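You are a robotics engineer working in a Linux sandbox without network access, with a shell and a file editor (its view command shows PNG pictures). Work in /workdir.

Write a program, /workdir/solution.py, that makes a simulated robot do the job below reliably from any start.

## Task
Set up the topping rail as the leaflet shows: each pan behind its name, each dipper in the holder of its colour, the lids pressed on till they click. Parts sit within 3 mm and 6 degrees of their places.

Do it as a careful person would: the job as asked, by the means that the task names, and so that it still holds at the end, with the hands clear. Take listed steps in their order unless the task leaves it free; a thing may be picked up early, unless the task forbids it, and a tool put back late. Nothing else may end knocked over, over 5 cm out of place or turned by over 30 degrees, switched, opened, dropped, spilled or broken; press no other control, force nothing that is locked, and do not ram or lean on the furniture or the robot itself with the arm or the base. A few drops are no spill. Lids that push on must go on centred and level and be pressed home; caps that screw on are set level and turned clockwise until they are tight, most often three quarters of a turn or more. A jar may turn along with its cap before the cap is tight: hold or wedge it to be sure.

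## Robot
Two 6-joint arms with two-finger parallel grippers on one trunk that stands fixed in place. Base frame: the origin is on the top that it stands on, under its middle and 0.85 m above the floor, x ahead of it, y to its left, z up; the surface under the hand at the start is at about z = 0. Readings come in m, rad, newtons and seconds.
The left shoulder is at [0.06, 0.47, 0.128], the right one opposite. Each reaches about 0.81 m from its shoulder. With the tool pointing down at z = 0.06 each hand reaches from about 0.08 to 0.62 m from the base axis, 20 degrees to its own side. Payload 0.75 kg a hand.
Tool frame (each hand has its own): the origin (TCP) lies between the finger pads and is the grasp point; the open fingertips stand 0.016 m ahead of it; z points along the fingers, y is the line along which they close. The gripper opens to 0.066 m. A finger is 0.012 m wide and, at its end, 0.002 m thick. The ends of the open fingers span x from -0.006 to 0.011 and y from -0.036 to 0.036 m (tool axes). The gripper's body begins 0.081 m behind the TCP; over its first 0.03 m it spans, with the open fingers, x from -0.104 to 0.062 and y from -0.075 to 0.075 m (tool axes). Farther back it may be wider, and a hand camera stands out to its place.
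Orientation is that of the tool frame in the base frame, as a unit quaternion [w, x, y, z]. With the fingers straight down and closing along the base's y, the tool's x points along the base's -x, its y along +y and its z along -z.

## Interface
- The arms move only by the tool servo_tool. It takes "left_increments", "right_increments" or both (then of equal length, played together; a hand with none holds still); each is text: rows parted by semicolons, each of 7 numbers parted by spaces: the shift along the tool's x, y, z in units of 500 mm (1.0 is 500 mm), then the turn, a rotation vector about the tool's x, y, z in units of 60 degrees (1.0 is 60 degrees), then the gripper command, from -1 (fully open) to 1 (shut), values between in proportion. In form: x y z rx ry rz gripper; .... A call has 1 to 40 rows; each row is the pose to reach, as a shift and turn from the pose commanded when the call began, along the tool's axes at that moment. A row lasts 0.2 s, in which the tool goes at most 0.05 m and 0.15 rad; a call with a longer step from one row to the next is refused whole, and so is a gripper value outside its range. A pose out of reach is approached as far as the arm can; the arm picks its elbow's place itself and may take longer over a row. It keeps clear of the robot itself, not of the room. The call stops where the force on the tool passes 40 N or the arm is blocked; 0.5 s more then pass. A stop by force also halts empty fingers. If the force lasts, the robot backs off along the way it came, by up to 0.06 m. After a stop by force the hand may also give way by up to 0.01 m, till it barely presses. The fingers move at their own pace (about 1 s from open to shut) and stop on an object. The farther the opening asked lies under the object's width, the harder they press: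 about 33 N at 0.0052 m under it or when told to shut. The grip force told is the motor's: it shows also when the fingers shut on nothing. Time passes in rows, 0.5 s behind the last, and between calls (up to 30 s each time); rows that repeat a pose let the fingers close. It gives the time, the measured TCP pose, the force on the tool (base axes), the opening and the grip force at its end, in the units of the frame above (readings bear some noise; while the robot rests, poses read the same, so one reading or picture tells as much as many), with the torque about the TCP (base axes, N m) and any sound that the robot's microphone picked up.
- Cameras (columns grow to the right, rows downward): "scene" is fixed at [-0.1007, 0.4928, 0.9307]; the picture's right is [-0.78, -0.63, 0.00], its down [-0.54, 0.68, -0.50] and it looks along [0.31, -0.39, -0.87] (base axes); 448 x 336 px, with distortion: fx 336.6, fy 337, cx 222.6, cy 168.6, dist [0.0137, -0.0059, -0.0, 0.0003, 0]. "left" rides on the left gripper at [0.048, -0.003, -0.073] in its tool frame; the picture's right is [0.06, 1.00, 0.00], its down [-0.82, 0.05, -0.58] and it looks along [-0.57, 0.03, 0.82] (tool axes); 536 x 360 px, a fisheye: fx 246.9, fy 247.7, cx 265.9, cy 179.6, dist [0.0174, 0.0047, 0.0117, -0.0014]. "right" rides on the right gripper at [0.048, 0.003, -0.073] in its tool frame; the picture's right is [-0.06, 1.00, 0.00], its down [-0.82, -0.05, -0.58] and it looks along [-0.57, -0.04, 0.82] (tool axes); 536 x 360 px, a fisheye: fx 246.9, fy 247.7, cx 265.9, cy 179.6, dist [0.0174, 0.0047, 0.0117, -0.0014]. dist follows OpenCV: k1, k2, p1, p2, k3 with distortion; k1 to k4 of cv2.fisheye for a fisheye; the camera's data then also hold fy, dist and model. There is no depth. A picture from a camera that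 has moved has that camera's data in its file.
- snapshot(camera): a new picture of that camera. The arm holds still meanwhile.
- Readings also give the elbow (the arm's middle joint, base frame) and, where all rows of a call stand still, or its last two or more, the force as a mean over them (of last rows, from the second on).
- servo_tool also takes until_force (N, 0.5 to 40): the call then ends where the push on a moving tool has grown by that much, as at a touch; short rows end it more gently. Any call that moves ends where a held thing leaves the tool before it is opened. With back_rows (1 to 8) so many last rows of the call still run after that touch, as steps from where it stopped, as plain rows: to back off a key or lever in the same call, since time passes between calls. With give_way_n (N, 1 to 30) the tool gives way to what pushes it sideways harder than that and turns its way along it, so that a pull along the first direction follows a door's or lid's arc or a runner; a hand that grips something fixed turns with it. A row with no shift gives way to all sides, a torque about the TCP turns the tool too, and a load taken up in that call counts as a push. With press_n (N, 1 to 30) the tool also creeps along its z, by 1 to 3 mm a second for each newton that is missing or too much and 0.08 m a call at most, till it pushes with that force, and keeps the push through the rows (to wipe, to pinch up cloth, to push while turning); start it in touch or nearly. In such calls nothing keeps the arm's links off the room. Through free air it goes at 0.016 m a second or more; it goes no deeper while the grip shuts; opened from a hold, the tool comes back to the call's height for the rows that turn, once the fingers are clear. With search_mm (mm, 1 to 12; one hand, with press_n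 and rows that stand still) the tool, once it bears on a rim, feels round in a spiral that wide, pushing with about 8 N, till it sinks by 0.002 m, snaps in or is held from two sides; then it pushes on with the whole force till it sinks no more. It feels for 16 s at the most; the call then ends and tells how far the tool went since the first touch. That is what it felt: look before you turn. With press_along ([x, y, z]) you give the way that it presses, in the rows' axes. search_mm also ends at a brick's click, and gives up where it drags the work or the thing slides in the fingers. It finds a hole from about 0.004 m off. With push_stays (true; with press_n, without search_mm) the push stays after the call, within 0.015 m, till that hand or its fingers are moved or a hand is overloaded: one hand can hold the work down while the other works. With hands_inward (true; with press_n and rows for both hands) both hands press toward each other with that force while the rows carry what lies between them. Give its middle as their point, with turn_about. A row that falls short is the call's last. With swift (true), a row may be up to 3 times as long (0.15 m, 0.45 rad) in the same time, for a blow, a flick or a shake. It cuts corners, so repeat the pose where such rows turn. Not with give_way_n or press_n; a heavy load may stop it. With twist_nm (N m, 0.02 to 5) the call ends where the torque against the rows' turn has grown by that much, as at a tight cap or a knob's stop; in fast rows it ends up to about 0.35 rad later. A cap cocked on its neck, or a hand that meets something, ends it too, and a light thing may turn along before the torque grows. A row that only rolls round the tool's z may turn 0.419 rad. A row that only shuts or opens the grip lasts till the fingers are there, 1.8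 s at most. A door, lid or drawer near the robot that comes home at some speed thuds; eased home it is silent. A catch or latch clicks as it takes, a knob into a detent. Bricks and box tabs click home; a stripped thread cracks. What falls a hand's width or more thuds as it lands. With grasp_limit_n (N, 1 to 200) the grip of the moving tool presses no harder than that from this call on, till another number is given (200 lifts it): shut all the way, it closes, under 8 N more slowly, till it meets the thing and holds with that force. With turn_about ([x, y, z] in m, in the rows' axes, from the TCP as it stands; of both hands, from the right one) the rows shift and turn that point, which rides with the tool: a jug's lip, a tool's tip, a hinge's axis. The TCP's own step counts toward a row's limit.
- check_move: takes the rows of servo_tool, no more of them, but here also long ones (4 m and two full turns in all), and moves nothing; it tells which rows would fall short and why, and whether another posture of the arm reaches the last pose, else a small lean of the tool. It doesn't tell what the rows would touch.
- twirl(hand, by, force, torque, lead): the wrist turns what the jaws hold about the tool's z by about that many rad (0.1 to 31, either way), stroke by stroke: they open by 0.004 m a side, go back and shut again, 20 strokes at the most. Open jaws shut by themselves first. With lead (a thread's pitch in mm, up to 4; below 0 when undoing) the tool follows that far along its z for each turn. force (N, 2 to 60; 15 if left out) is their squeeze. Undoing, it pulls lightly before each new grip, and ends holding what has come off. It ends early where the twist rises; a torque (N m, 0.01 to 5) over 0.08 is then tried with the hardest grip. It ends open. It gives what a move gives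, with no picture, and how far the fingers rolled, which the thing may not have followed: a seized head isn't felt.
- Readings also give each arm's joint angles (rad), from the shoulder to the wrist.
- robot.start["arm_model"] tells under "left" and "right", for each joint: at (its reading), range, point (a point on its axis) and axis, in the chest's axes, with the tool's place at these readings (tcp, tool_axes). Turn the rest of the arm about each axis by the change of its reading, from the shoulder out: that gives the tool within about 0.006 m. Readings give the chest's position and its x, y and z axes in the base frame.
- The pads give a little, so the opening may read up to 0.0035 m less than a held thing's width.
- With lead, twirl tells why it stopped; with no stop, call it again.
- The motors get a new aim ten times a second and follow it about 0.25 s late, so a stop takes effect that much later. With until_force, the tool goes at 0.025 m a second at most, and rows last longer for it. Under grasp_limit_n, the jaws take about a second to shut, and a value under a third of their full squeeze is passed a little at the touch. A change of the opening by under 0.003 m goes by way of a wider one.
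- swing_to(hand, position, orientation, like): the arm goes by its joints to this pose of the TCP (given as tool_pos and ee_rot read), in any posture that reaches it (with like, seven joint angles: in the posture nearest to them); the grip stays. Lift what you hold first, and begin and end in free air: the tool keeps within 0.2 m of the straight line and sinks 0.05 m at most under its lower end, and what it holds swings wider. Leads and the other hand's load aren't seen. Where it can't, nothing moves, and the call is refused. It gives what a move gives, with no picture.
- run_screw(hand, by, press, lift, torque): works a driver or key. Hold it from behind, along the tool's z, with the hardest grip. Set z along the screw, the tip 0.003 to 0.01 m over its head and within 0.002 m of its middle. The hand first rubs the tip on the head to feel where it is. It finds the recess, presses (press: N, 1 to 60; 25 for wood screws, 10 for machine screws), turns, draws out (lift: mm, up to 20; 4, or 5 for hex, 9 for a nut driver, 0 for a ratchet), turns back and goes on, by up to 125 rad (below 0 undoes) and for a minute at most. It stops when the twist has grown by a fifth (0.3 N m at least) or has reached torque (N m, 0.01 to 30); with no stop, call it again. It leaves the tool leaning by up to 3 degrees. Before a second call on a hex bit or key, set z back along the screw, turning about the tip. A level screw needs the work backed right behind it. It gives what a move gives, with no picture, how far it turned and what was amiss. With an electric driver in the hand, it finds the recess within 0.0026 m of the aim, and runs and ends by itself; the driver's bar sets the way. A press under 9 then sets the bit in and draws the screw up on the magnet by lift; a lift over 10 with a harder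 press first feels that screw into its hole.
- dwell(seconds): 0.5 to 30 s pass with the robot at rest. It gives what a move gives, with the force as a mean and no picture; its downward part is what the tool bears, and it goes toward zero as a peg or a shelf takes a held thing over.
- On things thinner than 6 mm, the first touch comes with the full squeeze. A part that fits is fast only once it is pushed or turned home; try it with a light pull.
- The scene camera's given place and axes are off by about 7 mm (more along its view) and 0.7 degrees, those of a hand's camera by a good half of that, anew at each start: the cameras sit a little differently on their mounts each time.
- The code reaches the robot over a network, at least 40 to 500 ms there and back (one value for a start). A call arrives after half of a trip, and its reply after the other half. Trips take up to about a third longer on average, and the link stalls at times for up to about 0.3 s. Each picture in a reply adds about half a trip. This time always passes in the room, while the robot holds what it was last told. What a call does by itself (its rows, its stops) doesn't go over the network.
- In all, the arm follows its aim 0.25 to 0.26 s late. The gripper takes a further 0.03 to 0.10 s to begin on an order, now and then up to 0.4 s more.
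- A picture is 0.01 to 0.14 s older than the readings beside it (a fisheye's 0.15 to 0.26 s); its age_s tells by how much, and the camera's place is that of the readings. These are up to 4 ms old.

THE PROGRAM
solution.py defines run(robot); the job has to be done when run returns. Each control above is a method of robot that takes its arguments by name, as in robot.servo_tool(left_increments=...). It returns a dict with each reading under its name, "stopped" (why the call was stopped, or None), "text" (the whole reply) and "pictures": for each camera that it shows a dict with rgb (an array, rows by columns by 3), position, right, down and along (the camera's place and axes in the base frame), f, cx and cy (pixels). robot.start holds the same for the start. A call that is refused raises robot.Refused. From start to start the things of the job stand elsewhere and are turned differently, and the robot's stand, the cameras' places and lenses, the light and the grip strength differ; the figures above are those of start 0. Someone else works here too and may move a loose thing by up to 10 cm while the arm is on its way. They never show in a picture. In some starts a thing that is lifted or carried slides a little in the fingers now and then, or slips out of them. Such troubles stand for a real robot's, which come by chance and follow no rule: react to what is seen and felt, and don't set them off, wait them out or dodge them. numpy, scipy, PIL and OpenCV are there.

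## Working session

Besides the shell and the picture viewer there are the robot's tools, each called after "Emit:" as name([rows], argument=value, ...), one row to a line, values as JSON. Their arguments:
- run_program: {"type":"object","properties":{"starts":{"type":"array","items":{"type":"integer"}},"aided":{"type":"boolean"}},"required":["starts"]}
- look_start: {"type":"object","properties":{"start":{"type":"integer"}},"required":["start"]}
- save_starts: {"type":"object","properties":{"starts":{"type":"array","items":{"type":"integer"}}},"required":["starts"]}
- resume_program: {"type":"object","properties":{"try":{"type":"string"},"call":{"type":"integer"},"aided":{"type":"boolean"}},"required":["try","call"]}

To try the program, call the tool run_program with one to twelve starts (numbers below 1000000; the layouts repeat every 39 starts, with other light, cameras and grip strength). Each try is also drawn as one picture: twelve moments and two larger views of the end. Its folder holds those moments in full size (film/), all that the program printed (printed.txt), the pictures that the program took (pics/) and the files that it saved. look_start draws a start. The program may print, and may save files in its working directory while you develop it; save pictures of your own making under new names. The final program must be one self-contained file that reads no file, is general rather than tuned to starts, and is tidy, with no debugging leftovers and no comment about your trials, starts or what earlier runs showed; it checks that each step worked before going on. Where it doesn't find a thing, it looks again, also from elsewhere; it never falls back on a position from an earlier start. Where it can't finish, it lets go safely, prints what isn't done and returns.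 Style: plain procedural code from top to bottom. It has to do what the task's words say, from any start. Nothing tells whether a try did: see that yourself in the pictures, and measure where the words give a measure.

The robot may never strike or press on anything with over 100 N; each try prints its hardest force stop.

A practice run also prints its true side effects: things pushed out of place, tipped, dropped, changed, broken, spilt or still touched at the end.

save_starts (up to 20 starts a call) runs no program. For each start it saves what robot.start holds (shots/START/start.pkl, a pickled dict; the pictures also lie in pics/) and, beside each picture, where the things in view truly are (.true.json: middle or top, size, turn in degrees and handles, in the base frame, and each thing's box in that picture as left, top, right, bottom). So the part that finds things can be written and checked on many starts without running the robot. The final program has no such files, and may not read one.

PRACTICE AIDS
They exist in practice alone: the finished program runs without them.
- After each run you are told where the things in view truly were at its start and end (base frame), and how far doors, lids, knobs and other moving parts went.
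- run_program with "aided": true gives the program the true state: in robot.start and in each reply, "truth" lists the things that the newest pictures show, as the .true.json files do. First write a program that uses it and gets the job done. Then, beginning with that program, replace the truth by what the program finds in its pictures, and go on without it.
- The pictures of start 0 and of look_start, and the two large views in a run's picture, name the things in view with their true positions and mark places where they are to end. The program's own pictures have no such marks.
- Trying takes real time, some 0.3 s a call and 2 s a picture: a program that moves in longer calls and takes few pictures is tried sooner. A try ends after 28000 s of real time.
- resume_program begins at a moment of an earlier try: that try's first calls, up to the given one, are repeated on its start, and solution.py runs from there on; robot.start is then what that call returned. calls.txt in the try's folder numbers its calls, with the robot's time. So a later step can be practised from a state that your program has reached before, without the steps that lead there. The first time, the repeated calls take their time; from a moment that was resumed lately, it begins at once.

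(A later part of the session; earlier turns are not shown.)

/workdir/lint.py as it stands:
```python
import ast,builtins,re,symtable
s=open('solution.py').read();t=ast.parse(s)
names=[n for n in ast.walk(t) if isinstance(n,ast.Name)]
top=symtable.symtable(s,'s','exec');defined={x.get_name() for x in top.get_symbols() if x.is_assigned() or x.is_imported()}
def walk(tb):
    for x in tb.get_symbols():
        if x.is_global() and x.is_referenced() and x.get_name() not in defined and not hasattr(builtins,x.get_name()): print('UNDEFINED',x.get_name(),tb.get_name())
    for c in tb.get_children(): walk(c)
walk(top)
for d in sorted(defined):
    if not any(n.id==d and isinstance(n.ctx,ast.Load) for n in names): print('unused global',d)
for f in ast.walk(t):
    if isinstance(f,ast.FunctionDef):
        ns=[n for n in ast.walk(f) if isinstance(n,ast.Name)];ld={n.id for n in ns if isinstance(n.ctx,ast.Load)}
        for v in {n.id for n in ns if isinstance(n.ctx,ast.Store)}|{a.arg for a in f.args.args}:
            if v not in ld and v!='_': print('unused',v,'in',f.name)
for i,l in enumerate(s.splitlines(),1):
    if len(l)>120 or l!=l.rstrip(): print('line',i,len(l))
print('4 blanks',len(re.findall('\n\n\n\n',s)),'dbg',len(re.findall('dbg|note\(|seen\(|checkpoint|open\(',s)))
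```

Emit:
run_program(starts=[243,245,247,248,250,252,255,257,261,268,272,301], aided=false)

```text
start 243: the program ran to its end; ended at 1537 s after 670 calls; force stops 0; side effects: none; picture: runs/041_start243/film.png
truly, at the start (base frame, m): topping rail middle [0.348, -0.122, 0.043], turned -91.0 degrees; tapioca pan middle [0.421, 0.168, 0.033], turned -75.0 degrees; dipper middle [0.263, -0.355, 0.064], turned -80.0 degrees; mango jelly pan middle [0.239, 0.269, 0.033], turned -79.0 degrees; dipper middle [0.324, -0.344, 0.064], turned -80.0 degrees; red bean pan middle [0.405, 0.294, 0.033], turned -90.0 degrees; dipper middle [0.202, -0.366, 0.064], turned -80.0 degrees; ice pack middle [0.164, -0.128, 0.011], turned -104.0 degrees; support bar middle [0.262, -0.414, 0.013], turned -80.0 degrees; ice pack middle [0.131, 0.056, 0.011], turned 123.0 degrees; support bar middle [0.506, -0.141, 0.007], turned 7.0 degrees; pan lid middle [0.416, -0.38, 0.02], turned -80.0 degrees; pan lid middle [0.438, -0.5, 0.02], turned -80.0 degrees; pan lid middle [0.264, -0.538, 0.02], turned 146.0 degrees; water pitcher middle [0.599, 0.444, 0.15], turned -111.0 degrees; water pitcher lid middle [0.616, 0.438, 0.288], turned -111.0 degrees
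truly, at the end (base frame, m): topping rail middle [0.348, -0.122, 0.043], turned -91.0 degrees; tapioca pan middle [0.377, -0.031, 0.062], turned -91.0 degrees; dipper middle [0.291, -0.031, 0.08], turned -91.0 degrees; mango jelly pan middle [0.376, -0.122, 0.062], turned 89.0 degrees; dipper middle [0.29, -0.121, 0.08], turned -91.0 degrees; red bean pan middle [0.375, -0.213, 0.062], turned 89.0 degrees; dipper middle [0.289, -0.211, 0.08], turned -90.0 degrees; support bar middle [0.376, -0.078, 0.078], turned 89.0 degrees; support bar middle [0.375, -0.168, 0.078], turned -91.0 degrees; pan lid middle [0.375, -0.213, 0.096], turned 89.0 degrees; pan lid middle [0.376, -0.122, 0.096], turned 90.0 degrees; pan lid middle [0.377, -0.031, 0.096], turned 89.0 degrees; right topping tray middle [0.339, -0.446, 0.005], turned -80.0 degrees; water pitcher lid middle [0.616, 0.438, 0.288], turned -111.0 degrees; water pitcher middle [0.599, 0.444, 0.15], turned -111.0 degrees; left topping tray middle [0.328, 0.218, 0.005], turned -77.0 degrees
truly, parts that move: coffee scale tare key slides from 0 (shut) to 2 (open) mm: -0 at the start, -0 to -0 on the way, -0 at the end; pocket scale tare key slides from 0 (shut) to 2 (open) mm: -0 at the start, -0 to -0 on the way, -0 at the end; middle bench drawer slides from 0 (shut) to 340 (open) mm: 0 at the start, 0 to 0 on the way, 0 at the end; right bench drawer slides from 0 (shut) to 340 (open) mm: 0 at the start, 0 to 0 on the way, 0 at the end
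The rail is set up.

start 245: the program ran to its end; ended at 1397 s after 634 calls; force stops 0; side effects: none; picture: runs/041_start245/film.png
truly, at the start (base frame, m): topping rail middle [0.327, 0.036, 0.043], turned 99.0 degrees; tapioca pan middle [0.455, 0.272, 0.033], turned -90.0 degrees; dipper middle [0.287, -0.162, 0.064], turned -90.0 degrees; mango jelly pan middle [0.306, 0.418, 0.033], turned -94.0 degrees; dipper middle [0.349, -0.162, 0.064], turned -90.0 degrees; red bean pan middle [0.46, 0.402, 0.033], turned -91.0 degrees; dipper middle [0.225, -0.162, 0.064], turned -90.0 degrees; ice pack middle [0.096, 0.101, 0.011], turned -21.0 degrees; support bar middle [0.275, -0.22, 0.013], turned -90.0 degrees; ice pack middle [0.263, 0.284, 0.017], turned -92.0 degrees; support bar middle [0.145, -0.081, 0.007], turned 21.0 degrees; pan lid middle [0.433, -0.215, 0.02], turned -90.0 degrees; pan lid middle [0.433, -0.337, 0.02], turned -90.0 degrees; pan lid middle [0.275, -0.345, 0.02], turned -90.0 degrees; right topping tray middle [0.345, -0.265, 0.005], turned -90.0 degrees; left topping tray middle [0.378, 0.345, 0.005], turned -92.0 degrees
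truly, at the end (base frame, m): topping rail middle [0.327, 0.036, 0.043], turned 99.0 degrees; tapioca pan middle [0.313, -0.058, 0.062], turned -81.0 degrees; dipper middle [0.398, -0.044, 0.08], turned 99.0 degrees; mango jelly pan middle [0.3, 0.032, 0.062], turned -81.0 degrees; dipper middle [0.383, 0.046, 0.08], turned 99.0 degrees; red bean pan middle [0.285, 0.12, 0.062], turned -81.0 degrees; dipper middle [0.369, 0.134, 0.08], turned 99.0 degrees; ice pack middle [0.289, 0.096, 0.017], turned 99.0 degrees; support bar middle [0.292, 0.076, 0.078], turned -81.0 degrees; ice pack middle [0.309, -0.028, 0.017], turned 99.0 degrees; support bar middle [0.306, -0.014, 0.078], turned 99.0 degrees; pan lid middle [0.285, 0.12, 0.096], turned -82.0 degrees; pan lid middle [0.313, -0.058, 0.096], turned -81.0 degrees; pan lid middle [0.3, 0.032, 0.096], turned 100.0 degrees; left topping tray middle [0.378, 0.345, 0.005], turned -92.0 degrees; right topping tray middle [0.345, -0.265, 0.005], turned -90.0 degrees
truly, parts that move: middle bench drawer slides from 0 (shut) to 340 (open) mm: 0 at the start, 0 to 0 on the way, 0 at the end; coffee scale power key slides from 0 (shut) to 2 (open) mm: -0 at the start, -0 to -0 on the way, -0 at the end; coffee scale tare key slides from 0 (shut) to 2 (open) mm: -0 at the start, -0 to -0 on the way, -0 at the end
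The rail is set up.

start 247: the program ran to its end; ended at 1620 s after 737 calls; force stops 0; side effects: none; picture: runs/041_start247/film.png
truly, at the start (base frame, m): topping rail middle [0.334, -0.054, 0.043], turned -91.0 degrees; tapioca pan middle [0.418, 0.199, 0.033], turned -96.0 degrees; dipper middle [0.299, -0.282, 0.064], turned -89.0 degrees; mango jelly pan middle [0.282, 0.358, 0.033], turned -100.0 degrees; dipper middle [0.361, -0.281, 0.064], turned -89.0 degrees; red bean pan middle [0.435, 0.327, 0.033], turned -97.0 degrees; dipper middle [0.237, -0.283, 0.064], turned -89.0 degrees; ice pack middle [0.125, 0.038, 0.011], turned -119.0 degrees; support bar middle [0.288, -0.34, 0.013], turned -89.0 degrees; ice pack middle [0.154, 0.259, 0.015], turned -105.0 degrees; support bar middle [0.13, -0.291, 0.007], turned 3.0 degrees; pan lid middle [0.446, -0.333, 0.02], turned -89.0 degrees; pan lid middle [0.448, -0.455, 0.02], turned -89.0 degrees; pan lid middle [0.301, -0.476, 0.02], turned 77.0 degrees; left topping tray middle [0.348, 0.278, 0.005], turned -98.0 degrees; right topping tray middle [0.359, -0.384, 0.005], turned -89.0 degrees
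truly, at the end (base frame, m): topping rail middle [0.334, -0.054, 0.043], turned -91.0 degrees; tapioca pan middle [0.363, 0.033, 0.062], turned -91.0 degrees; dipper middle [0.277, 0.036, 0.08], turned -91.0 degrees; mango jelly pan middle [0.36, -0.056, 0.062], turned 88.0 degrees; dipper middle [0.277, -0.053, 0.08], turned -91.0 degrees; red bean pan middle [0.358, -0.146, 0.062], turned 88.0 degrees; dipper middle [0.273, -0.142, 0.08], turned -91.0 degrees; support bar middle [0.362, -0.011, 0.078], turned -91.0 degrees; support bar middle [0.361, -0.101, 0.078], turned -91.0 degrees; pan lid middle [0.358, -0.146, 0.096], turned 88.0 degrees; pan lid middle [0.363, 0.033, 0.096], turned -91.0 degrees; pan lid middle [0.36, -0.056, 0.096], turned -91.0 degrees; right topping tray middle [0.359, -0.384, 0.005], turned -89.0 degrees; left topping tray middle [0.348, 0.278, 0.005], turned -98.0 degrees; water pitcher middle [0.599, 0.494, 0.15], turned -111.0 degrees; coffee scale tare key middle [0.667, -0.586, 0.117], slid to -0.0 (shut 0.0, open 0.002)
truly, parts that move: middle bench drawer slides from 0 (shut) to 340 (open) mm: 0 at the start, 0 to 0 on the way, 0 at the end; coffee scale tare key slides from 0 (shut) to 2 (open) mm: -0 at the start, -0 to -0 on the way, -0 at the end
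Trying again, as the pack isn't where it was.
The rail is set up.

start 248: the program ran to its end; ended at 1662 s after 648 calls; force stops 0; side effects: none; picture: runs/041_start248/film.png
truly, at the start (base frame, m): topping rail middle [0.387, -0.057, 0.043], turned -93.0 degrees; tapioca pan middle [0.394, 0.194, 0.033], turned -99.0 degrees; dipper middle [0.301, -0.277, 0.064], turned -90.0 degrees; mango jelly pan middle [0.268, 0.36, 0.033], turned -103.0 degrees; dipper middle [0.363, -0.277, 0.064], turned -90.0 degrees; red bean pan middle [0.409, 0.311, 0.033], turned 163.0 degrees; dipper middle [0.239, -0.277, 0.064], turned -90.0 degrees; ice pack middle [0.116, -0.001, 0.011], turned 64.0 degrees; support bar middle [0.289, -0.335, 0.013], turned -90.0 degrees; ice pack middle [0.265, 0.235, 0.017], turned 33.0 degrees; support bar middle [0.124, -0.155, 0.007], turned -4.0 degrees; pan lid middle [0.456, -0.337, 0.02], turned 5.0 degrees; pan lid middle [0.447, -0.452, 0.02], turned -90.0 degrees; pan lid middle [0.289, -0.46, 0.02], turned -90.0 degrees; left topping tray middle [0.329, 0.277, 0.005], turned -101.0 degrees; right topping tray middle [0.359, -0.38, 0.005], turned -90.0 degrees
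truly, at the end (base frame, m): topping rail middle [0.387, -0.057, 0.043], turned -93.0 degrees; tapioca pan middle [0.42, 0.031, 0.062], turned -93.0 degrees; dipper middle [0.335, 0.037, 0.08], turned -93.0 degrees; mango jelly pan middle [0.415, -0.057, 0.062], turned 86.0 degrees; dipper middle [0.33, -0.053, 0.08], turned -93.0 degrees; red bean pan middle [0.409, -0.148, 0.062], turned 86.0 degrees; dipper middle [0.324, -0.143, 0.08], turned -94.0 degrees; support bar middle [0.417, -0.013, 0.078], turned -93.0 degrees; support bar middle [0.412, -0.103, 0.078], turned 87.0 degrees; pan lid middle [0.409, -0.148, 0.096], turned -94.0 degrees; pan lid middle [0.42, 0.031, 0.096], turned 86.0 degrees; pan lid middle [0.415, -0.057, 0.096], turned 86.0 degrees; right topping tray middle [0.359, -0.38, 0.005], turned -90.0 degrees; left topping tray middle [0.329, 0.277, 0.005], turned -101.0 degrees; water pitcher lid middle [0.616, 0.488, 0.288], turned -111.0 degrees; water pitcher middle [0.599, 0.494, 0.15], turned -111.0 degrees
truly, parts that move: coffee scale power key slides from 0 (shut) to 2 (open) mm: -0 at the start, -0 to -0 on the way, -0 at the end; coffee scale tare key slides from 0 (shut) to 2 (open) mm: -0 at the start, -0 to -0 on the way, -0 at the end; middle bench drawer slides from 0 (shut) to 340 (open) mm: 0 at the start, 0 to 0 on the way, 0 at the end; pocket scale tare key slides from 0 (shut) to 2 (open) mm: -0 at the start, -0 to -0 on the way, -0 at the end
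Trying again, as the right arm was stopped: stopped in row 10 (right hand): the held thing left the tool; the commanded pose is now the measured one.
The rail is set up.

start 250: the program ran to its end; ended at 1421 s after 633 calls; force stops 0; side effects: none; picture: runs/041_start250/film.png
truly, at the start (base frame, m): topping rail middle [0.29, -0.118, 0.043], turned -92.0 degrees; tapioca pan middle [0.351, 0.134, 0.033], turned -85.0 degrees; dipper middle [0.265, -0.35, 0.064], turned -91.0 degrees; mango jelly pan middle [0.189, 0.266, 0.033], turned -89.0 degrees; dipper middle [0.327, -0.35, 0.064], turned -91.0 degrees; red bean pan middle [0.345, 0.264, 0.033], turned -86.0 degrees; dipper middle [0.203, -0.349, 0.064], turned -91.0 degrees; ice pack middle [0.177, 0.124, 0.017], turned -55.0 degrees; support bar middle [0.094, -0.272, 0.007], turned 135.0 degrees; ice pack middle [0.093, -0.052, 0.011], turned 90.0 degrees; support bar middle [0.438, -0.235, 0.007], turned 35.0 degrees; pan lid middle [0.41, -0.404, 0.02], turned -91.0 degrees; pan lid middle [0.409, -0.526, 0.02], turned -91.0 degrees; pan lid middle [0.261, -0.515, 0.02], turned -79.0 degrees; water pitcher lid middle [0.566, 0.438, 0.288], turned -111.0 degrees; water pitcher middle [0.549, 0.444, 0.15], turned -111.0 degrees
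truly, at the end (base frame, m): topping rail middle [0.29, -0.118, 0.043], turned -92.0 degrees; tapioca pan middle [0.321, -0.028, 0.062], turned -92.0 degrees; dipper middle [0.235, -0.027, 0.08], turned -92.0 degrees; mango jelly pan middle [0.319, -0.118, 0.062], turned 88.0 degrees; dipper middle [0.231, -0.117, 0.08], turned -92.0 degrees; red bean pan middle [0.313, -0.21, 0.062], turned 88.0 degrees; dipper middle [0.228, -0.206, 0.08], turned -92.0 degrees; support bar middle [0.319, -0.074, 0.078], turned -92.0 degrees; ice pack middle [0.319, -0.058, 0.017], turned -92.0 degrees; support bar middle [0.317, -0.164, 0.078], turned -92.0 degrees; pan lid middle [0.313, -0.21, 0.096], turned 88.0 degrees; pan lid middle [0.319, -0.118, 0.096], turned 88.0 degrees; pan lid middle [0.321, -0.028, 0.096], turned 88.0 degrees; right topping tray middle [0.322, -0.453, 0.005], turned -91.0 degrees; water pitcher middle [0.549, 0.444, 0.15], turned -111.0 degrees; left topping tray middle [0.268, 0.2, 0.005], turned -87.0 degrees
truly, parts that move: pocket scale tare key slides from 0 (shut) to 2 (open) mm: -0 at the start, -0 to -0 on the way, -0 at the end; pocket scale power key slides from 0 (shut) to 2 (open) mm: -0 at the start, -0 to -0 on the way, -0 at the end; coffee scale tare key slides from 0 (shut) to 2 (open) mm: -0 at the start, -0 to -0 on the way, -0 at the end; middle bench drawer slides from 0 (shut) to 340 (open) mm: 0 at the start, 0 to 0 on the way, 0 at the end
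The rail is set up.

start 252: the program ran to its end; ended at 1513 s after 679 calls; force stops 0; side effects: none; picture: runs/041_start252/film.png
truly, at the start (base frame, m): topping rail middle [0.353, 0.03, 0.043], turned -90.0 degrees; tapioca pan middle [0.415, 0.28, 0.033], turned -88.0 degrees; dipper middle [0.283, -0.191, 0.064], turned -84.0 degrees; mango jelly pan middle [0.26, 0.421, 0.033], turned -92.0 degrees; dipper middle [0.344, -0.184, 0.064], turned -84.0 degrees; red bean pan middle [0.415, 0.41, 0.033], turned -89.0 degrees; dipper middle [0.221, -0.198, 0.064], turned -84.0 degrees; ice pack middle [0.149, 0.082, 0.011], turned 140.0 degrees; support bar middle [0.107, -0.065, 0.007], turned -91.0 degrees; ice pack middle [0.222, 0.286, 0.017], turned -90.0 degrees; support bar middle [0.282, -0.291, 0.013], turned -84.0 degrees; pan lid middle [0.434, -0.227, 0.02], turned -84.0 degrees; pan lid middle [0.447, -0.348, 0.02], turned -84.0 degrees; pan lid middle [0.291, -0.374, 0.02], turned -84.0 degrees; left topping tray middle [0.335, 0.351, 0.005], turned -90.0 degrees; right topping tray middle [0.352, -0.287, 0.005], turned -84.0 degrees
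truly, at the end (base frame, m): topping rail middle [0.353, 0.03, 0.043], turned -90.0 degrees; tapioca pan middle [0.382, 0.119, 0.062], turned 90.0 degrees; dipper middle [0.295, 0.118, 0.08], turned -90.0 degrees; mango jelly pan middle [0.381, 0.028, 0.062], turned -90.0 degrees; dipper middle [0.295, 0.031, 0.08], turned -90.0 degrees; red bean pan middle [0.381, -0.06, 0.062], turned -90.0 degrees; dipper middle [0.295, -0.06, 0.08], turned -89.0 degrees; support bar middle [0.381, 0.075, 0.078], turned 90.0 degrees; ice pack middle [0.381, 0.091, 0.017], turned -90.0 degrees; support bar middle [0.381, -0.016, 0.078], turned 90.0 degrees; pan lid middle [0.381, 0.028, 0.096], turned -90.0 degrees; pan lid middle [0.382, 0.119, 0.096], turned 90.0 degrees; pan lid middle [0.381, -0.06, 0.096], turned 90.0 degrees; left topping tray middle [0.335, 0.351, 0.005], turned -90.0 degrees; right topping tray middle [0.352, -0.287, 0.005], turned -84.0 degrees; water pitcher lid middle [0.616, 0.588, 0.288], turned -111.0 degrees
truly, parts that move: coffee scale tare key slides from 0 (shut) to 2 (open) mm: -0 at the start, -0 to -0 on the way, -0 at the end; coffee scale power key slides from 0 (shut) to 2 (open) mm: -0 at the start, -0 to -0 on the way, -0 at the end; pocket scale tare key slides from 0 (shut) to 2 (open) mm: -0 at the start, -0 to -0 on the way, -0 at the end
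Trying again, as the left arm was stopped: stopped in row 9 (left hand): the held thing left the tool; the commanded pose is now the measured one.
The rail is set up.

start 255: the program ran to its end; ended at 1284 s after 597 calls; force stops 0; side effects: none; picture: runs/041_start255/film.png
truly, at the start (base frame, m): topping rail middle [0.325, 0.048, 0.043], turned -92.0 degrees; tapioca pan middle [0.41, 0.275, 0.033], turned -94.0 degrees; dipper middle [0.286, -0.184, 0.064], turned -90.0 degrees; mango jelly pan middle [0.277, 0.444, 0.033], turned 17.0 degrees; dipper middle [0.348, -0.183, 0.064], turned -90.0 degrees; red bean pan middle [0.411, 0.408, 0.033], turned 77.0 degrees; dipper middle [0.224, -0.184, 0.064], turned -90.0 degrees; ice pack middle [0.284, 0.307, 0.017], turned -96.0 degrees; support bar middle [0.491, 0.046, 0.007], turned -160.0 degrees; ice pack middle [0.148, -0.036, 0.011], turned 52.0 degrees; support bar middle [0.113, -0.212, 0.007], turned 169.0 degrees; pan lid middle [0.433, -0.236, 0.02], turned -90.0 degrees; pan lid middle [0.433, -0.358, 0.02], turned -90.0 degrees; pan lid middle [0.258, -0.348, 0.02], turned 37.0 degrees; right topping tray middle [0.345, -0.286, 0.005], turned -90.0 degrees; topping rail leaflet middle [0.655, 0.036, 0.133], turned -95.0 degrees
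truly, at the end (base frame, m): topping rail middle [0.325, 0.048, 0.043], turned -92.0 degrees; tapioca pan middle [0.357, 0.136, 0.062], turned 88.0 degrees; dipper middle [0.272, 0.14, 0.08], turned -92.0 degrees; mango jelly pan middle [0.354, 0.046, 0.062], turned -93.0 degrees; dipper middle [0.267, 0.051, 0.08], turned -93.0 degrees; red bean pan middle [0.349, -0.043, 0.062], turned -92.0 degrees; dipper middle [0.263, -0.04, 0.08], turned -92.0 degrees; ice pack middle [0.354, 0.107, 0.017], turned -92.0 degrees; support bar middle [0.354, 0.092, 0.078], turned 88.0 degrees; ice pack middle [0.349, -0.018, 0.017], turned -92.0 degrees; support bar middle [0.351, 0.002, 0.078], turned -92.0 degrees; pan lid middle [0.354, 0.046, 0.096], turned -93.0 degrees; pan lid middle [0.357, 0.136, 0.096], turned 87.0 degrees; pan lid middle [0.349, -0.043, 0.096], turned -93.0 degrees; left topping tray middle [0.326, 0.368, 0.005], turned -96.0 degrees; right topping tray middle [0.345, -0.286, 0.005], turned -90.0 degrees
truly, parts that move: middle bench drawer slides from 0 (shut) to 340 (open) mm: 0 at the start, 0 to 0 on the way, 0 at the end; pocket scale tare key slides from 0 (shut) to 2 (open) mm: -0 at the start, -0 to -0 on the way, -0 at the end; coffee scale tare key slides from 0 (shut) to 2 (open) mm: -0 at the start, -0 to -0 on the way, -0 at the end; coffee scale power key slides from 0 (shut) to 2 (open) mm: -0 at the start, -0 to -0 on the way, -0 at the end
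Trying again, as the pan isn't where it was.
The rail is set up.

start 257: the program ran to its end; ended at 1474 s after 631 calls; force stops 0; side effects: none; picture: runs/041_start257/film.png
truly, at the start (base frame, m): topping rail middle [0.315, 0.051, 0.043], turned -90.0 degrees; tapioca pan middle [0.422, 0.323, 0.033], turned -85.0 degrees; dipper middle [0.287, -0.162, 0.064], turned -90.0 degrees; mango jelly pan middle [0.259, 0.455, 0.033], turned -89.0 degrees; dipper middle [0.349, -0.162, 0.064], turned -90.0 degrees; red bean pan middle [0.402, 0.436, 0.033], turned 96.0 degrees; dipper middle [0.225, -0.162, 0.064], turned -90.0 degrees; ice pack middle [0.466, -0.005, 0.011], turned -73.0 degrees; support bar middle [0.119, -0.201, 0.007], turned 137.0 degrees; ice pack middle [0.118, 0.105, 0.011], turned -51.0 degrees; support bar middle [0.536, -0.243, 0.007], turned -173.0 degrees; pan lid middle [0.433, -0.215, 0.02], turned -90.0 degrees; pan lid middle [0.433, -0.337, 0.02], turned -90.0 degrees; pan lid middle [0.275, -0.345, 0.02], turned -90.0 degrees; left topping tray middle [0.338, 0.389, 0.005], turned -87.0 degrees; right topping tray middle [0.345, -0.265, 0.005], turned -90.0 degrees
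truly, at the end (base frame, m): topping rail middle [0.315, 0.051, 0.043], turned -90.0 degrees; tapioca pan middle [0.342, 0.14, 0.062], turned 90.0 degrees; dipper middle [0.257, 0.139, 0.08], turned -90.0 degrees; mango jelly pan middle [0.343, 0.051, 0.062], turned 91.0 degrees; dipper middle [0.258, 0.051, 0.08], turned -90.0 degrees; red bean pan middle [0.342, -0.039, 0.062], turned 91.0 degrees; dipper middle [0.257, -0.039, 0.08], turned -90.0 degrees; ice pack middle [0.344, -0.014, 0.017], turned -89.0 degrees; support bar middle [0.343, 0.096, 0.078], turned -90.0 degrees; ice pack middle [0.341, 0.111, 0.017], turned -90.0 degrees; support bar middle [0.343, 0.006, 0.078], turned 90.0 degrees; pan lid middle [0.343, 0.051, 0.096], turned -89.0 degrees; pan lid middle [0.342, 0.14, 0.096], turned 89.0 degrees; pan lid middle [0.342, -0.039, 0.096], turned 90.0 degrees; left topping tray middle [0.338, 0.389, 0.005], turned -87.0 degrees; right topping tray middle [0.345, -0.265, 0.005], turned -90.0 degrees
truly, parts that move: middle bench drawer slides from 0 (shut) to 340 (open) mm: 0 at the start, 0 to 0 on the way, 0 at the end; coffee scale power key slides from 0 (shut) to 2 (open) mm: -0 at the start, -0 to -0 on the way, -0 at the end; coffee scale tare key slides from 0 (shut) to 2 (open) mm: -0 at the start, -0 to -0 on the way, -0 at the end; pocket scale tare key slides from 0 (shut) to 2 (open) mm: -0 at the start, -0 to -0 on the way, -0 at the end
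The rail is set up.

start 261: the program ran to its end; ended at 1609 s after 691 calls; force stops 0; side effects: none; picture: runs/041_start261/film.png
truly, at the start (base frame, m): topping rail middle [0.378, -0.012, 0.043], turned -88.0 degrees; tapioca pan middle [0.42, 0.215, 0.033], turned -90.0 degrees; dipper middle [0.297, -0.227, 0.064], turned -87.0 degrees; mango jelly pan middle [0.269, 0.359, 0.033], turned -94.0 degrees; dipper middle [0.359, -0.225, 0.064], turned -87.0 degrees; red bean pan middle [0.437, 0.334, 0.033], turned -177.0 degrees; dipper middle [0.235, -0.23, 0.064], turned -87.0 degrees; ice pack middle [0.305, 0.223, 0.017], turned -92.0 degrees; support bar middle [0.287, -0.286, 0.013], turned -87.0 degrees; ice pack middle [0.102, -0.013, 0.011], turned -102.0 degrees; support bar middle [0.222, -0.064, 0.007], turned -173.0 degrees; pan lid middle [0.445, -0.274, 0.02], turned -87.0 degrees; pan lid middle [0.451, -0.395, 0.02], turned -87.0 degrees; pan lid middle [0.293, -0.411, 0.02], turned -87.0 degrees; right topping tray middle [0.359, -0.328, 0.005], turned -87.0 degrees; left topping tray middle [0.342, 0.287, 0.005], turned -92.0 degrees
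truly, at the end (base frame, m): topping rail middle [0.378, -0.012, 0.043], turned -88.0 degrees; tapioca pan middle [0.402, 0.078, 0.062], turned -88.0 degrees; dipper middle [0.314, 0.076, 0.08], turned -87.0 degrees; mango jelly pan middle [0.406, -0.01, 0.062], turned 92.0 degrees; dipper middle [0.319, -0.016, 0.08], turned -88.0 degrees; red bean pan middle [0.409, -0.101, 0.062], turned -88.0 degrees; dipper middle [0.324, -0.104, 0.08], turned -87.0 degrees; ice pack middle [0.403, 0.05, 0.017], turned -88.0 degrees; support bar middle [0.404, 0.034, 0.078], turned -88.0 degrees; support bar middle [0.407, -0.056, 0.078], turned -88.0 degrees; pan lid middle [0.406, -0.01, 0.096], turned -88.0 degrees; pan lid middle [0.402, 0.078, 0.096], turned 92.0 degrees; pan lid middle [0.409, -0.101, 0.096], turned -87.0 degrees; right topping tray middle [0.359, -0.328, 0.005], turned -87.0 degrees; left topping tray middle [0.342, 0.287, 0.005], turned -92.0 degrees; water pitcher middle [0.599, 0.544, 0.15], turned -111.0 degrees
truly, parts that move: coffee scale tare key slides from 0 (shut) to 2 (open) mm: -0 at the start, -0 to -0 on the way, -0 at the end; coffee scale power key slides from 0 (shut) to 2 (open) mm: -0 at the start, -0 to -0 on the way, -0 at the end; middle bench drawer slides from 0 (shut) to 340 (open) mm: 0 at the start, 0 to 0 on the way, 0 at the end; pocket scale tare key slides from 0 (shut) to 2 (open) mm: -0 at the start, -0 to -0 on the way, -0 at the end
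Trying again, as the pack can't be set in with this grip.
The rail is set up.

start 268: the program ran to its end; ended at 1748 s after 732 calls; force stops 0; side effects: none; picture: runs/041_start268/film.png
truly, at the start (base frame, m): topping rail middle [0.354, 0.03, 0.043], turned -89.0 degrees; tapioca pan middle [0.416, 0.302, 0.033], turned -80.0 degrees; dipper middle [0.297, -0.18, 0.064], turned -89.0 degrees; mango jelly pan middle [0.244, 0.419, 0.033], turned -84.0 degrees; dipper middle [0.359, -0.179, 0.064], turned -89.0 degrees; red bean pan middle [0.399, 0.43, 0.033], turned -81.0 degrees; dipper middle [0.235, -0.182, 0.064], turned -89.0 degrees; ice pack middle [0.302, 0.291, 0.017], turned -82.0 degrees; support bar middle [0.131, -0.212, 0.007], turned -148.0 degrees; ice pack middle [0.146, -0.013, 0.011], turned -49.0 degrees; support bar middle [0.279, -0.281, 0.013], turned 95.0 degrees; pan lid middle [0.445, -0.229, 0.02], turned -89.0 degrees; pan lid middle [0.448, -0.351, 0.02], turned -89.0 degrees; pan lid middle [0.29, -0.363, 0.02], turned -89.0 degrees; right topping tray middle [0.358, -0.282, 0.005], turned -89.0 degrees; left topping tray middle [0.328, 0.36, 0.005], turned -82.0 degrees
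truly, at the end (base frame, m): topping rail middle [0.354, 0.03, 0.043], turned -89.0 degrees; tapioca pan middle [0.381, 0.121, 0.062], turned 91.0 degrees; dipper middle [0.296, 0.117, 0.08], turned -89.0 degrees; mango jelly pan middle [0.383, 0.029, 0.062], turned 91.0 degrees; dipper middle [0.297, 0.028, 0.08], turned -89.0 degrees; red bean pan middle [0.385, -0.06, 0.062], turned 91.0 degrees; dipper middle [0.297, -0.061, 0.08], turned -89.0 degrees; ice pack middle [0.38, 0.091, 0.017], turned -88.0 degrees; support bar middle [0.381, 0.075, 0.078], turned -89.0 degrees; ice pack middle [0.384, -0.034, 0.017], turned -90.0 degrees; support bar middle [0.383, -0.015, 0.078], turned 91.0 degrees; pan lid middle [0.381, 0.121, 0.096], turned 91.0 degrees; pan lid middle [0.385, -0.06, 0.096], turned -89.0 degrees; pan lid middle [0.383, 0.029, 0.096], turned -89.0 degrees; left topping tray middle [0.328, 0.36, 0.005], turned -82.0 degrees; right topping tray middle [0.358, -0.282, 0.005], turned -89.0 degrees
truly, parts that move: middle bench drawer slides from 0 (shut) to 340 (open) mm: 0 at the start, 0 to 0 on the way, 0 at the end; coffee scale tare key slides from 0 (shut) to 2 (open) mm: -0 at the start, -0 to -0 on the way, -0 at the end; coffee scale power key slides from 0 (shut) to 2 (open) mm: -0 at the start, -0 to -0 on the way, -0 at the end
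Trying again, as the pan isn't where it was.
The rail is set up.

start 272: the program ran to its end; ended at 1433 s after 654 calls; force stops 0; side effects: none; picture: runs/041_start272/film.png
truly, at the start (base frame, m): topping rail middle [0.35, 0.0, 0.043], turned -89.0 degrees; tapioca pan middle [0.41, 0.228, 0.033], turned -92.0 degrees; dipper middle [0.227, -0.234, 0.064], turned -79.0 degrees; mango jelly pan middle [0.265, 0.378, 0.033], turned -96.0 degrees; dipper middle [0.288, -0.223, 0.064], turned -79.0 degrees; red bean pan middle [0.419, 0.357, 0.033], turned -93.0 degrees; dipper middle [0.166, -0.246, 0.064], turned -79.0 degrees; ice pack middle [0.295, 0.241, 0.017], turned -94.0 degrees; support bar middle [0.127, -0.303, 0.007], turned -171.0 degrees; ice pack middle [0.144, 0.041, 0.011], turned -143.0 degrees; support bar middle [0.169, -0.05, 0.007], turned -103.0 degrees; pan lid middle [0.397, -0.246, 0.02], turned -144.0 degrees; pan lid middle [0.403, -0.379, 0.02], turned -79.0 degrees; pan lid middle [0.249, -0.416, 0.02], turned -79.0 degrees; left topping tray middle [0.335, 0.303, 0.005], turned -94.0 degrees; right topping tray middle [0.303, -0.325, 0.005], turned -79.0 degrees
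truly, at the end (base frame, m): topping rail middle [0.35, 0.0, 0.043], turned -89.0 degrees; tapioca pan middle [0.375, 0.09, 0.062], turned 90.0 degrees; dipper middle [0.29, 0.089, 0.08], turned -90.0 degrees; mango jelly pan middle [0.378, 0.002, 0.062], turned 91.0 degrees; dipper middle [0.29, 0.0, 0.08], turned -90.0 degrees; red bean pan middle [0.377, -0.091, 0.062], turned 91.0 degrees; dipper middle [0.292, -0.091, 0.08], turned -90.0 degrees; ice pack middle [0.376, 0.062, 0.017], turned -89.0 degrees; support bar middle [0.378, -0.045, 0.078], turned -89.0 degrees; ice pack middle [0.377, -0.065, 0.017], turned -89.0 degrees; support bar middle [0.377, 0.046, 0.078], turned 91.0 degrees; pan lid middle [0.377, -0.091, 0.096], turned 91.0 degrees; pan lid middle [0.375, 0.09, 0.096], turned 91.0 degrees; pan lid middle [0.378, 0.002, 0.096], turned -89.0 degrees; right topping tray middle [0.303, -0.325, 0.005], turned -79.0 degrees; left topping tray middle [0.335, 0.303, 0.005], turned -94.0 degrees
truly, parts that move: coffee scale tare key slides from 0 (shut) to 2 (open) mm: -0 at the start, -0 to -0 on the way, -0 at the end; coffee scale power key slides from 0 (shut) to 2 (open) mm: -0 at the start, -0 to -0 on the way, -0 at the end; middle bench drawer slides from 0 (shut) to 340 (open) mm: 0 at the start, 0 to 0 on the way, 0 at the end; pocket scale tare key slides from 0 (shut) to 2 (open) mm: -0 at the start, -0 to -0 on the way, -0 at the end
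Trying again, as the lid isn't where it was.
The rail is set up.

start 301: the program ran to its end; ended at 1702 s after 760 calls; force stops 0; side effects: none; picture: runs/041_start301/film.png
truly, at the start (base frame, m): topping rail middle [0.266, -0.049, 0.043], turned -21.0 degrees; tapioca pan middle [0.399, 0.196, 0.033], turned -82.0 degrees; dipper middle [0.219, -0.312, 0.064], turned -87.0 degrees; mango jelly pan middle [0.231, 0.32, 0.033], turned -86.0 degrees; dipper middle [0.281, -0.308, 0.064], turned -87.0 degrees; red bean pan middle [0.387, 0.325, 0.033], turned -83.0 degrees; dipper middle [0.157, -0.316, 0.064], turned -87.0 degrees; ice pack middle [0.266, 0.225, 0.017], turned -176.0 degrees; support bar middle [0.211, -0.37, 0.013], turned -87.0 degrees; ice pack middle [0.036, 0.2, 0.011], turned 122.0 degrees; support bar middle [0.066, -0.345, 0.007], turned -95.0 degrees; pan lid middle [0.368, -0.356, 0.02], turned -87.0 degrees; pan lid middle [0.376, -0.478, 0.02], turned -87.0 degrees; pan lid middle [0.237, -0.48, 0.02], turned 41.0 degrees; left topping tray middle [0.313, 0.258, 0.005], turned -84.0 degrees; topping rail leaflet middle [0.605, -0.058, 0.133], turned -93.0 degrees
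truly, at the end (base frame, m): topping rail middle [0.266, -0.049, 0.043], turned -21.0 degrees; tapioca pan middle [0.191, 0.009, 0.062], turned 160.0 degrees; dipper middle [0.161, -0.072, 0.08], turned -21.0 degrees; mango jelly pan middle [0.276, -0.023, 0.062], turned 159.0 degrees; dipper middle [0.247, -0.103, 0.08], turned -21.0 degrees; red bean pan middle [0.36, -0.053, 0.062], turned 160.0 degrees; dipper middle [0.331, -0.134, 0.08], turned -21.0 degrees; ice pack middle [0.221, -0.002, 0.017], turned -19.0 degrees; support bar middle [0.318, -0.039, 0.078], turned 159.0 degrees; ice pack middle [0.337, -0.047, 0.017], turned -20.0 degrees; support bar middle [0.234, -0.007, 0.078], turned -21.0 degrees; pan lid middle [0.36, -0.053, 0.096], turned -21.0 degrees; pan lid middle [0.191, 0.009, 0.096], turned 159.0 degrees; pan lid middle [0.276, -0.023, 0.096], turned -21.0 degrees; right topping tray middle [0.283, -0.411, 0.005], turned -87.0 degrees; water pitcher lid middle [0.566, 0.488, 0.288], turned -111.0 degrees
truly, parts that move: coffee scale power key slides from 0 (shut) to 2 (open) mm: -0 at the start, -0 to -0 on the way, -0 at the end; coffee scale tare key slides from 0 (shut) to 2 (open) mm: -0 at the start, -0 to -0 on the way, -0 at the end; pocket scale tare key slides from 0 (shut) to 2 (open) mm: -0 at the start, -0 to -0 on the way, -0 at the end; middle bench drawer slides from 0 (shut) to 340 (open) mm: 0 at the start, 0 to 0 on the way, 0 at the end
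The rail is set up.
```

```bash
cd /workdir; cmp solution.py final_v5.py && echo same; cmp solution.py runs/041_start301/solution.py && echo "is the tested file"; python lint.py 2>/dev/null; grep -n "#" solution.py | cut -c1-130 | grep -v -- "-----" ; python meas.py <<'EOF'
243;348 -122 -91;P 377 -31 62 -91;D 291 -31 80 -91;P 376 -122 62 89;D 290 -121 80 -91;P 375 -213 62 89;D 289 -211 80 -90;B 376 -78 78 89;B 375 -168 78 -91;L 375 -213 96 89;L 376 -122 96 90;L 377 -31 96 89
245;327 36 99;P 313 -58 62 -81;D 398 -44 80 99;P 300 32 62 -81;D 383 46 80 99;P 285 120 62 -81;D 369 134 80 99;K 289 96 17 99;B 292 76 78 -81;K 309 -28 17 99;B 306 -14 78 99;L 285 120 96 -82;L 313 -58 96 -81;L 300 32 96 100
247;334 -54 -91;P 363 33 62 -91;D 277 36 80 -91;P 360 -56 62 88;D 277 -53 80 -91;P 358 -146 62 88;D 273 -142 80 -91;B 362 -11 78 -91;B 361 -101 78 -91;L 358 -146 96 88;L 363 33 96 -91;L 360 -56 96 -91
248;387 -57 -93;P 420 31 62 -93;D 335 37 80 -93;P 415 -57 62 86;D 330 -53 80 -93;P 409 -148 62 86;D 324 -143 80 -94;B 417 -13 78 -93;B 412 -103 78 87;L 409 -148 96 -94;L 420 31 96 86;L 415 -57 96 86
250;290 -118 -92;P 321 -28 62 -92;D 235 -27 80 -92;P 319 -118 62 88;D 231 -117 80 -92;P 313 -210 62 88;D 228 -206 80 -92;B 319 -74 78 -92;K 319 -58 17 -92;B 317 -164 78 -92;L 313 -210 96 88;L 319 -118 96 88;L 321 -28 96 88
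252;353 30 -90;P 382 119 62 90;D 295 118 80 -90;P 381 28 62 -90;D 295 31 80 -90;P 381 -60 62 -90;D 295 -60 80 -89;B 381 75 78 90;K 381 91 17 -90;B 381 -16 78 90;L 381 28 96 -90;L 382 119 96 90;L 381 -60 96 90
255;325 48 -92;P 357 136 62 88;D 272 140 80 -92;P 354 46 62 -93;D 267 51 80 -93;P 349 -43 62 -92;D 263 -40 80 -92;K 354 107 17 -92;B 354 92 78 88;K 349 -18 17 -92;B 351 2 78 -92;L 354 46 96 -93;L 357 136 96 87;L 349 -43 96 -93
257;315 51 -90;P 342 140 62 90;D 257 139 80 -90;P 343 51 62 91;D 258 51 80 -90;P 342 -39 62 91;D 257 -39 80 -90;K 344 -14 17 -89;B 343 96 78 -90;K 341 111 17 -90;B 343 6 78 90;L 343 51 96 -89;L 342 140 96 89;L 342 -39 96 90
261;378 -12 -88;P 402 78 62 -88;D 314 76 80 -87;P 406 -10 62 92;D 319 -16 80 -88;P 409 -101 62 -88;D 324 -104 80 -87;K 403 50 17 -88;B 404 34 78 -88;B 407 -56 78 -88;L 406 -10 96 -88;L 402 78 96 92;L 409 -101 96 -87
268;354 30 -89;P 381 121 62 91;D 296 117 80 -89;P 383 29 62 91;D 297 28 80 -89;P 385 -60 62 91;D 297 -61 80 -89;K 380 91 17 -88;B 381 75 78 -89;K 384 -34 17 -90;B 383 -15 78 91;L 381 121 96 91;L 385 -60 96 -89;L 383 29 96 -89
272;350 0 -89;P 375 90 62 90;D 290 89 80 -90;P 378 2 62 91;D 290 0 80 -90;P 377 -91 62 91;D 292 -91 80 -90;K 376 62 17 -89;B 378 -45 78 -89;K 377 -65 17 -89;B 377 46 78 91;L 377 -91 96 91;L 375 90 96 91;L 378 2 96 -89
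301;266 -49 -21;P 191 9 62 160;D 161 -72 80 -21;P 276 -23 62 159;D 247 -103 80 -21;P 360 -53 62 160;D 331 -134 80 -21;K 221 -2 17 -19;B 318 -39 78 159;K 337 -47 17 -20;B 234 -7 78 -21;L 360 -53 96 -21;L 191 9 96 159;L 276 -23 96 -21
EOF
python - <<'EOF'
import cv2,numpy as np,glob
ims=[]
for n in (243,245,247,248,250,252,255,257,261,268,272,301):
    f=sorted(glob.glob(f'runs/041_start{n}/pics/*.png'),key=lambda f:int(f.split('/')[-1].split('_')[0]))[-2]
    im=np.uint8((cv2.imread(f)/255.)**.75*255);cv2.putText(im,str(n),(5,22),0,.8,(0,255,255),2);ims.append(im)
cv2.imwrite('v/end041.png',np.vstack([np.hstack(ims[i:i+3]) for i in range(0,12,3)]))
EOF
```

```text
same
is the tested file
unused global run
4 blanks 0 dbg 0
82:# An arm's errors are 17 numbers: six joint offsets, the camera's step on its mount (six),
83:# and the shift (three) and tilt (two) of the arm's foot.
141:# A finger's cross sections: z, least x, greatest x, inner y and outer y (from the tip's inner face).
155:# A shape's edges are rows of: point, direction, the normals of the two faces that meet there
156:# (zero on see-through things), the edge's rounding, and 1 where it shows only as an outline.
225:# The rail's frame: x runs along it from the black holder to the red one, y from the holders to the well.
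547:# Pictures are laid onto level planes over the counter; a shape's marks are then slid over these maps.
625:# The robot's own mast and posts, and with them the flat plates that the posts stand on.
744:    # With the elbow nearly straight, the joints' friction reads as a large force.
767:# The joints sag and stick. So each is aimed beyond its goal: by its sag, by its friction in the direction in which
768:# it last went (its heading), and by a trim that is learnt anew at each place of work.
1085:# Where the camera goes (x, y, z) and the hand's yaw and lean in degrees.
1094:# The score of a find that needs no closer look, and the share of matched edges at which a thing counts as seen.
1245:# For each kind: where it may be gripped (point, yaw, width) and how far past that point the fingertips go; the fingers'
1246:# leans and banks (degrees); how much wider they are before and after (a pan is held from inside, so narrower); the
1247:# turns that leave it the same; where it waits over its place (in the rail's axes); how high over it it is lined up,
1248:# and how closely; and from what height it may be let go, as its seat then guides it.
1747:# Where a thing is aimed (in the rail's axes) on its first try and on the ones after it.
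1771:        # A holder's rim can pass for the dipper's cup, so a slide has to show against another background too.
243 plain B0.7 P1.5 L1.5 D0.6 | rounding fitted B0.4 P1.6 L1.6 D0.7 | dz 0.0 yaw 1.0
245 plain K0.9 B1.7 P1.4 L1.4 D1.6 | rounding fitted K0.7 B1.0 P0.9 L0.9 D1.5 | dz 0.0 yaw 1.0
247 plain B1.6 P2.5 L2.5 D1.7 | rounding fitted B1.4 P1.8 L1.8 D1.5 | dz 0.0 yaw 1.0
248 plain B0.6 P1.6 L1.6 D1.6 | rounding fitted B0.3 P1.2 L1.2 D0.7 | dz 0.0 yaw 1.0
250 plain K0.9 B1.3 P2.0 L2.0 D1.5 | rounding fitted K1.0 B1.0 P1.9 L1.9 D1.6 | dz 0.0 yaw 0.0
252 plain K1.1 B1.2 P2.1 L2.1 D2.0 | rounding fitted K1.4 B0.6 P1.4 L1.4 D1.8 | dz 0.0 yaw 1.0
255 plain K1.0 B0.3 P2.0 L2.0 D1.8 | rounding fitted K1.3 B0.7 P1.5 L1.5 D0.9 | dz 0.0 yaw 1.0
257 plain K1.7 B0.7 P1.0 L1.0 D2.0 | rounding fitted K1.6 B0.4 P1.1 L1.1 D1.6 | dz 0.0 yaw 1.0
261 plain K0.9 B0.3 P1.3 L1.3 D2.9 | rounding fitted K0.8 B0.6 P1.2 L1.2 D2.3 | dz 0.0 yaw 1.0
268 plain K1.7 B1.0 P2.3 L2.3 D2.5 | rounding fitted K1.2 B0.3 P1.6 L1.6 D1.9 | dz 0.0 yaw 1.0
272 plain K1.5 B0.7 P2.4 L2.4 D2.2 | rounding fitted K1.2 B0.9 P1.9 L1.9 D1.6 | dz 0.0 yaw 1.0
301 plain K1.4 B0.7 P2.8 L2.8 D2.3 | rounding fitted K1.3 B0.4 P1.5 L1.5 D1.1 | dz 0.0 yaw 2.0
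```

View /workdir/v/end041.png

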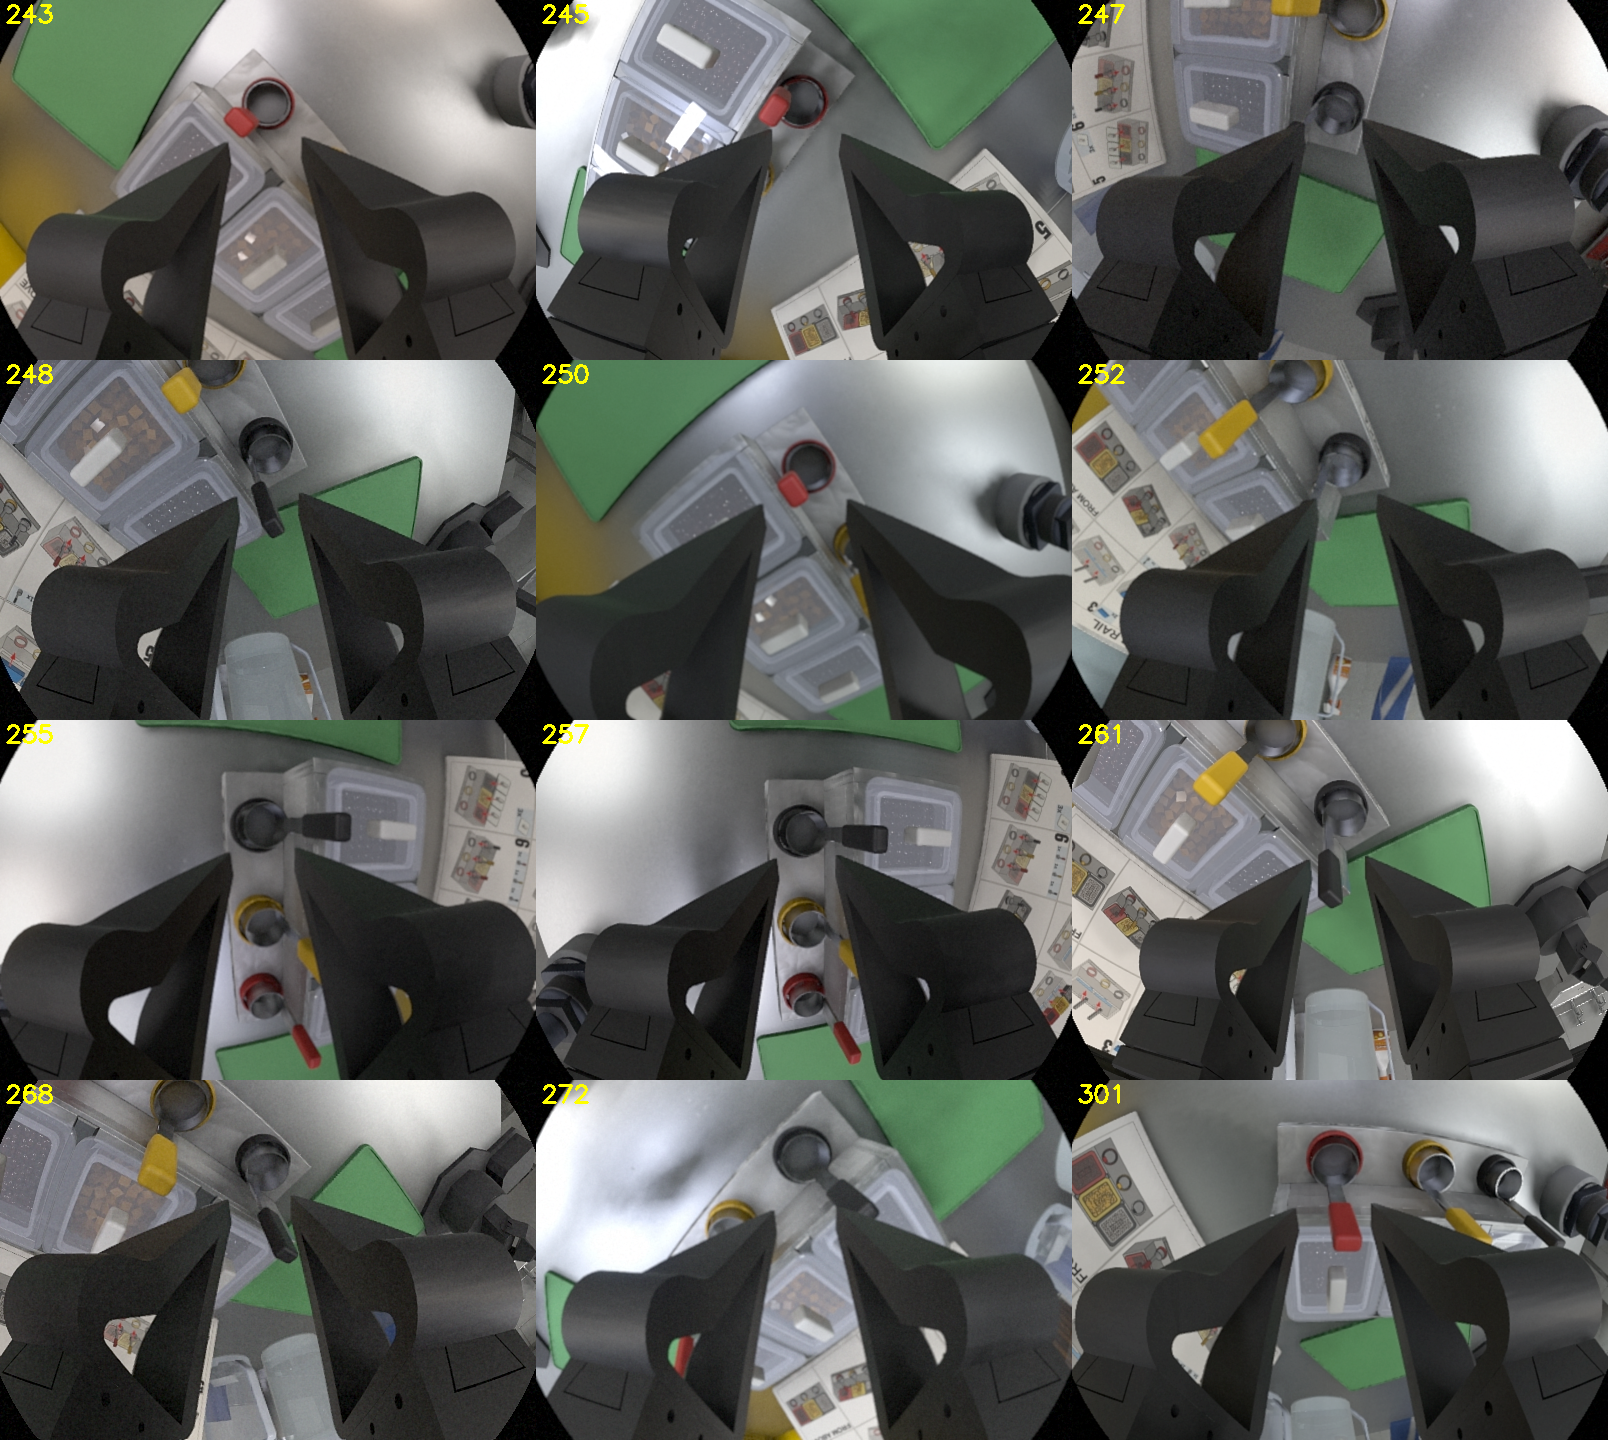

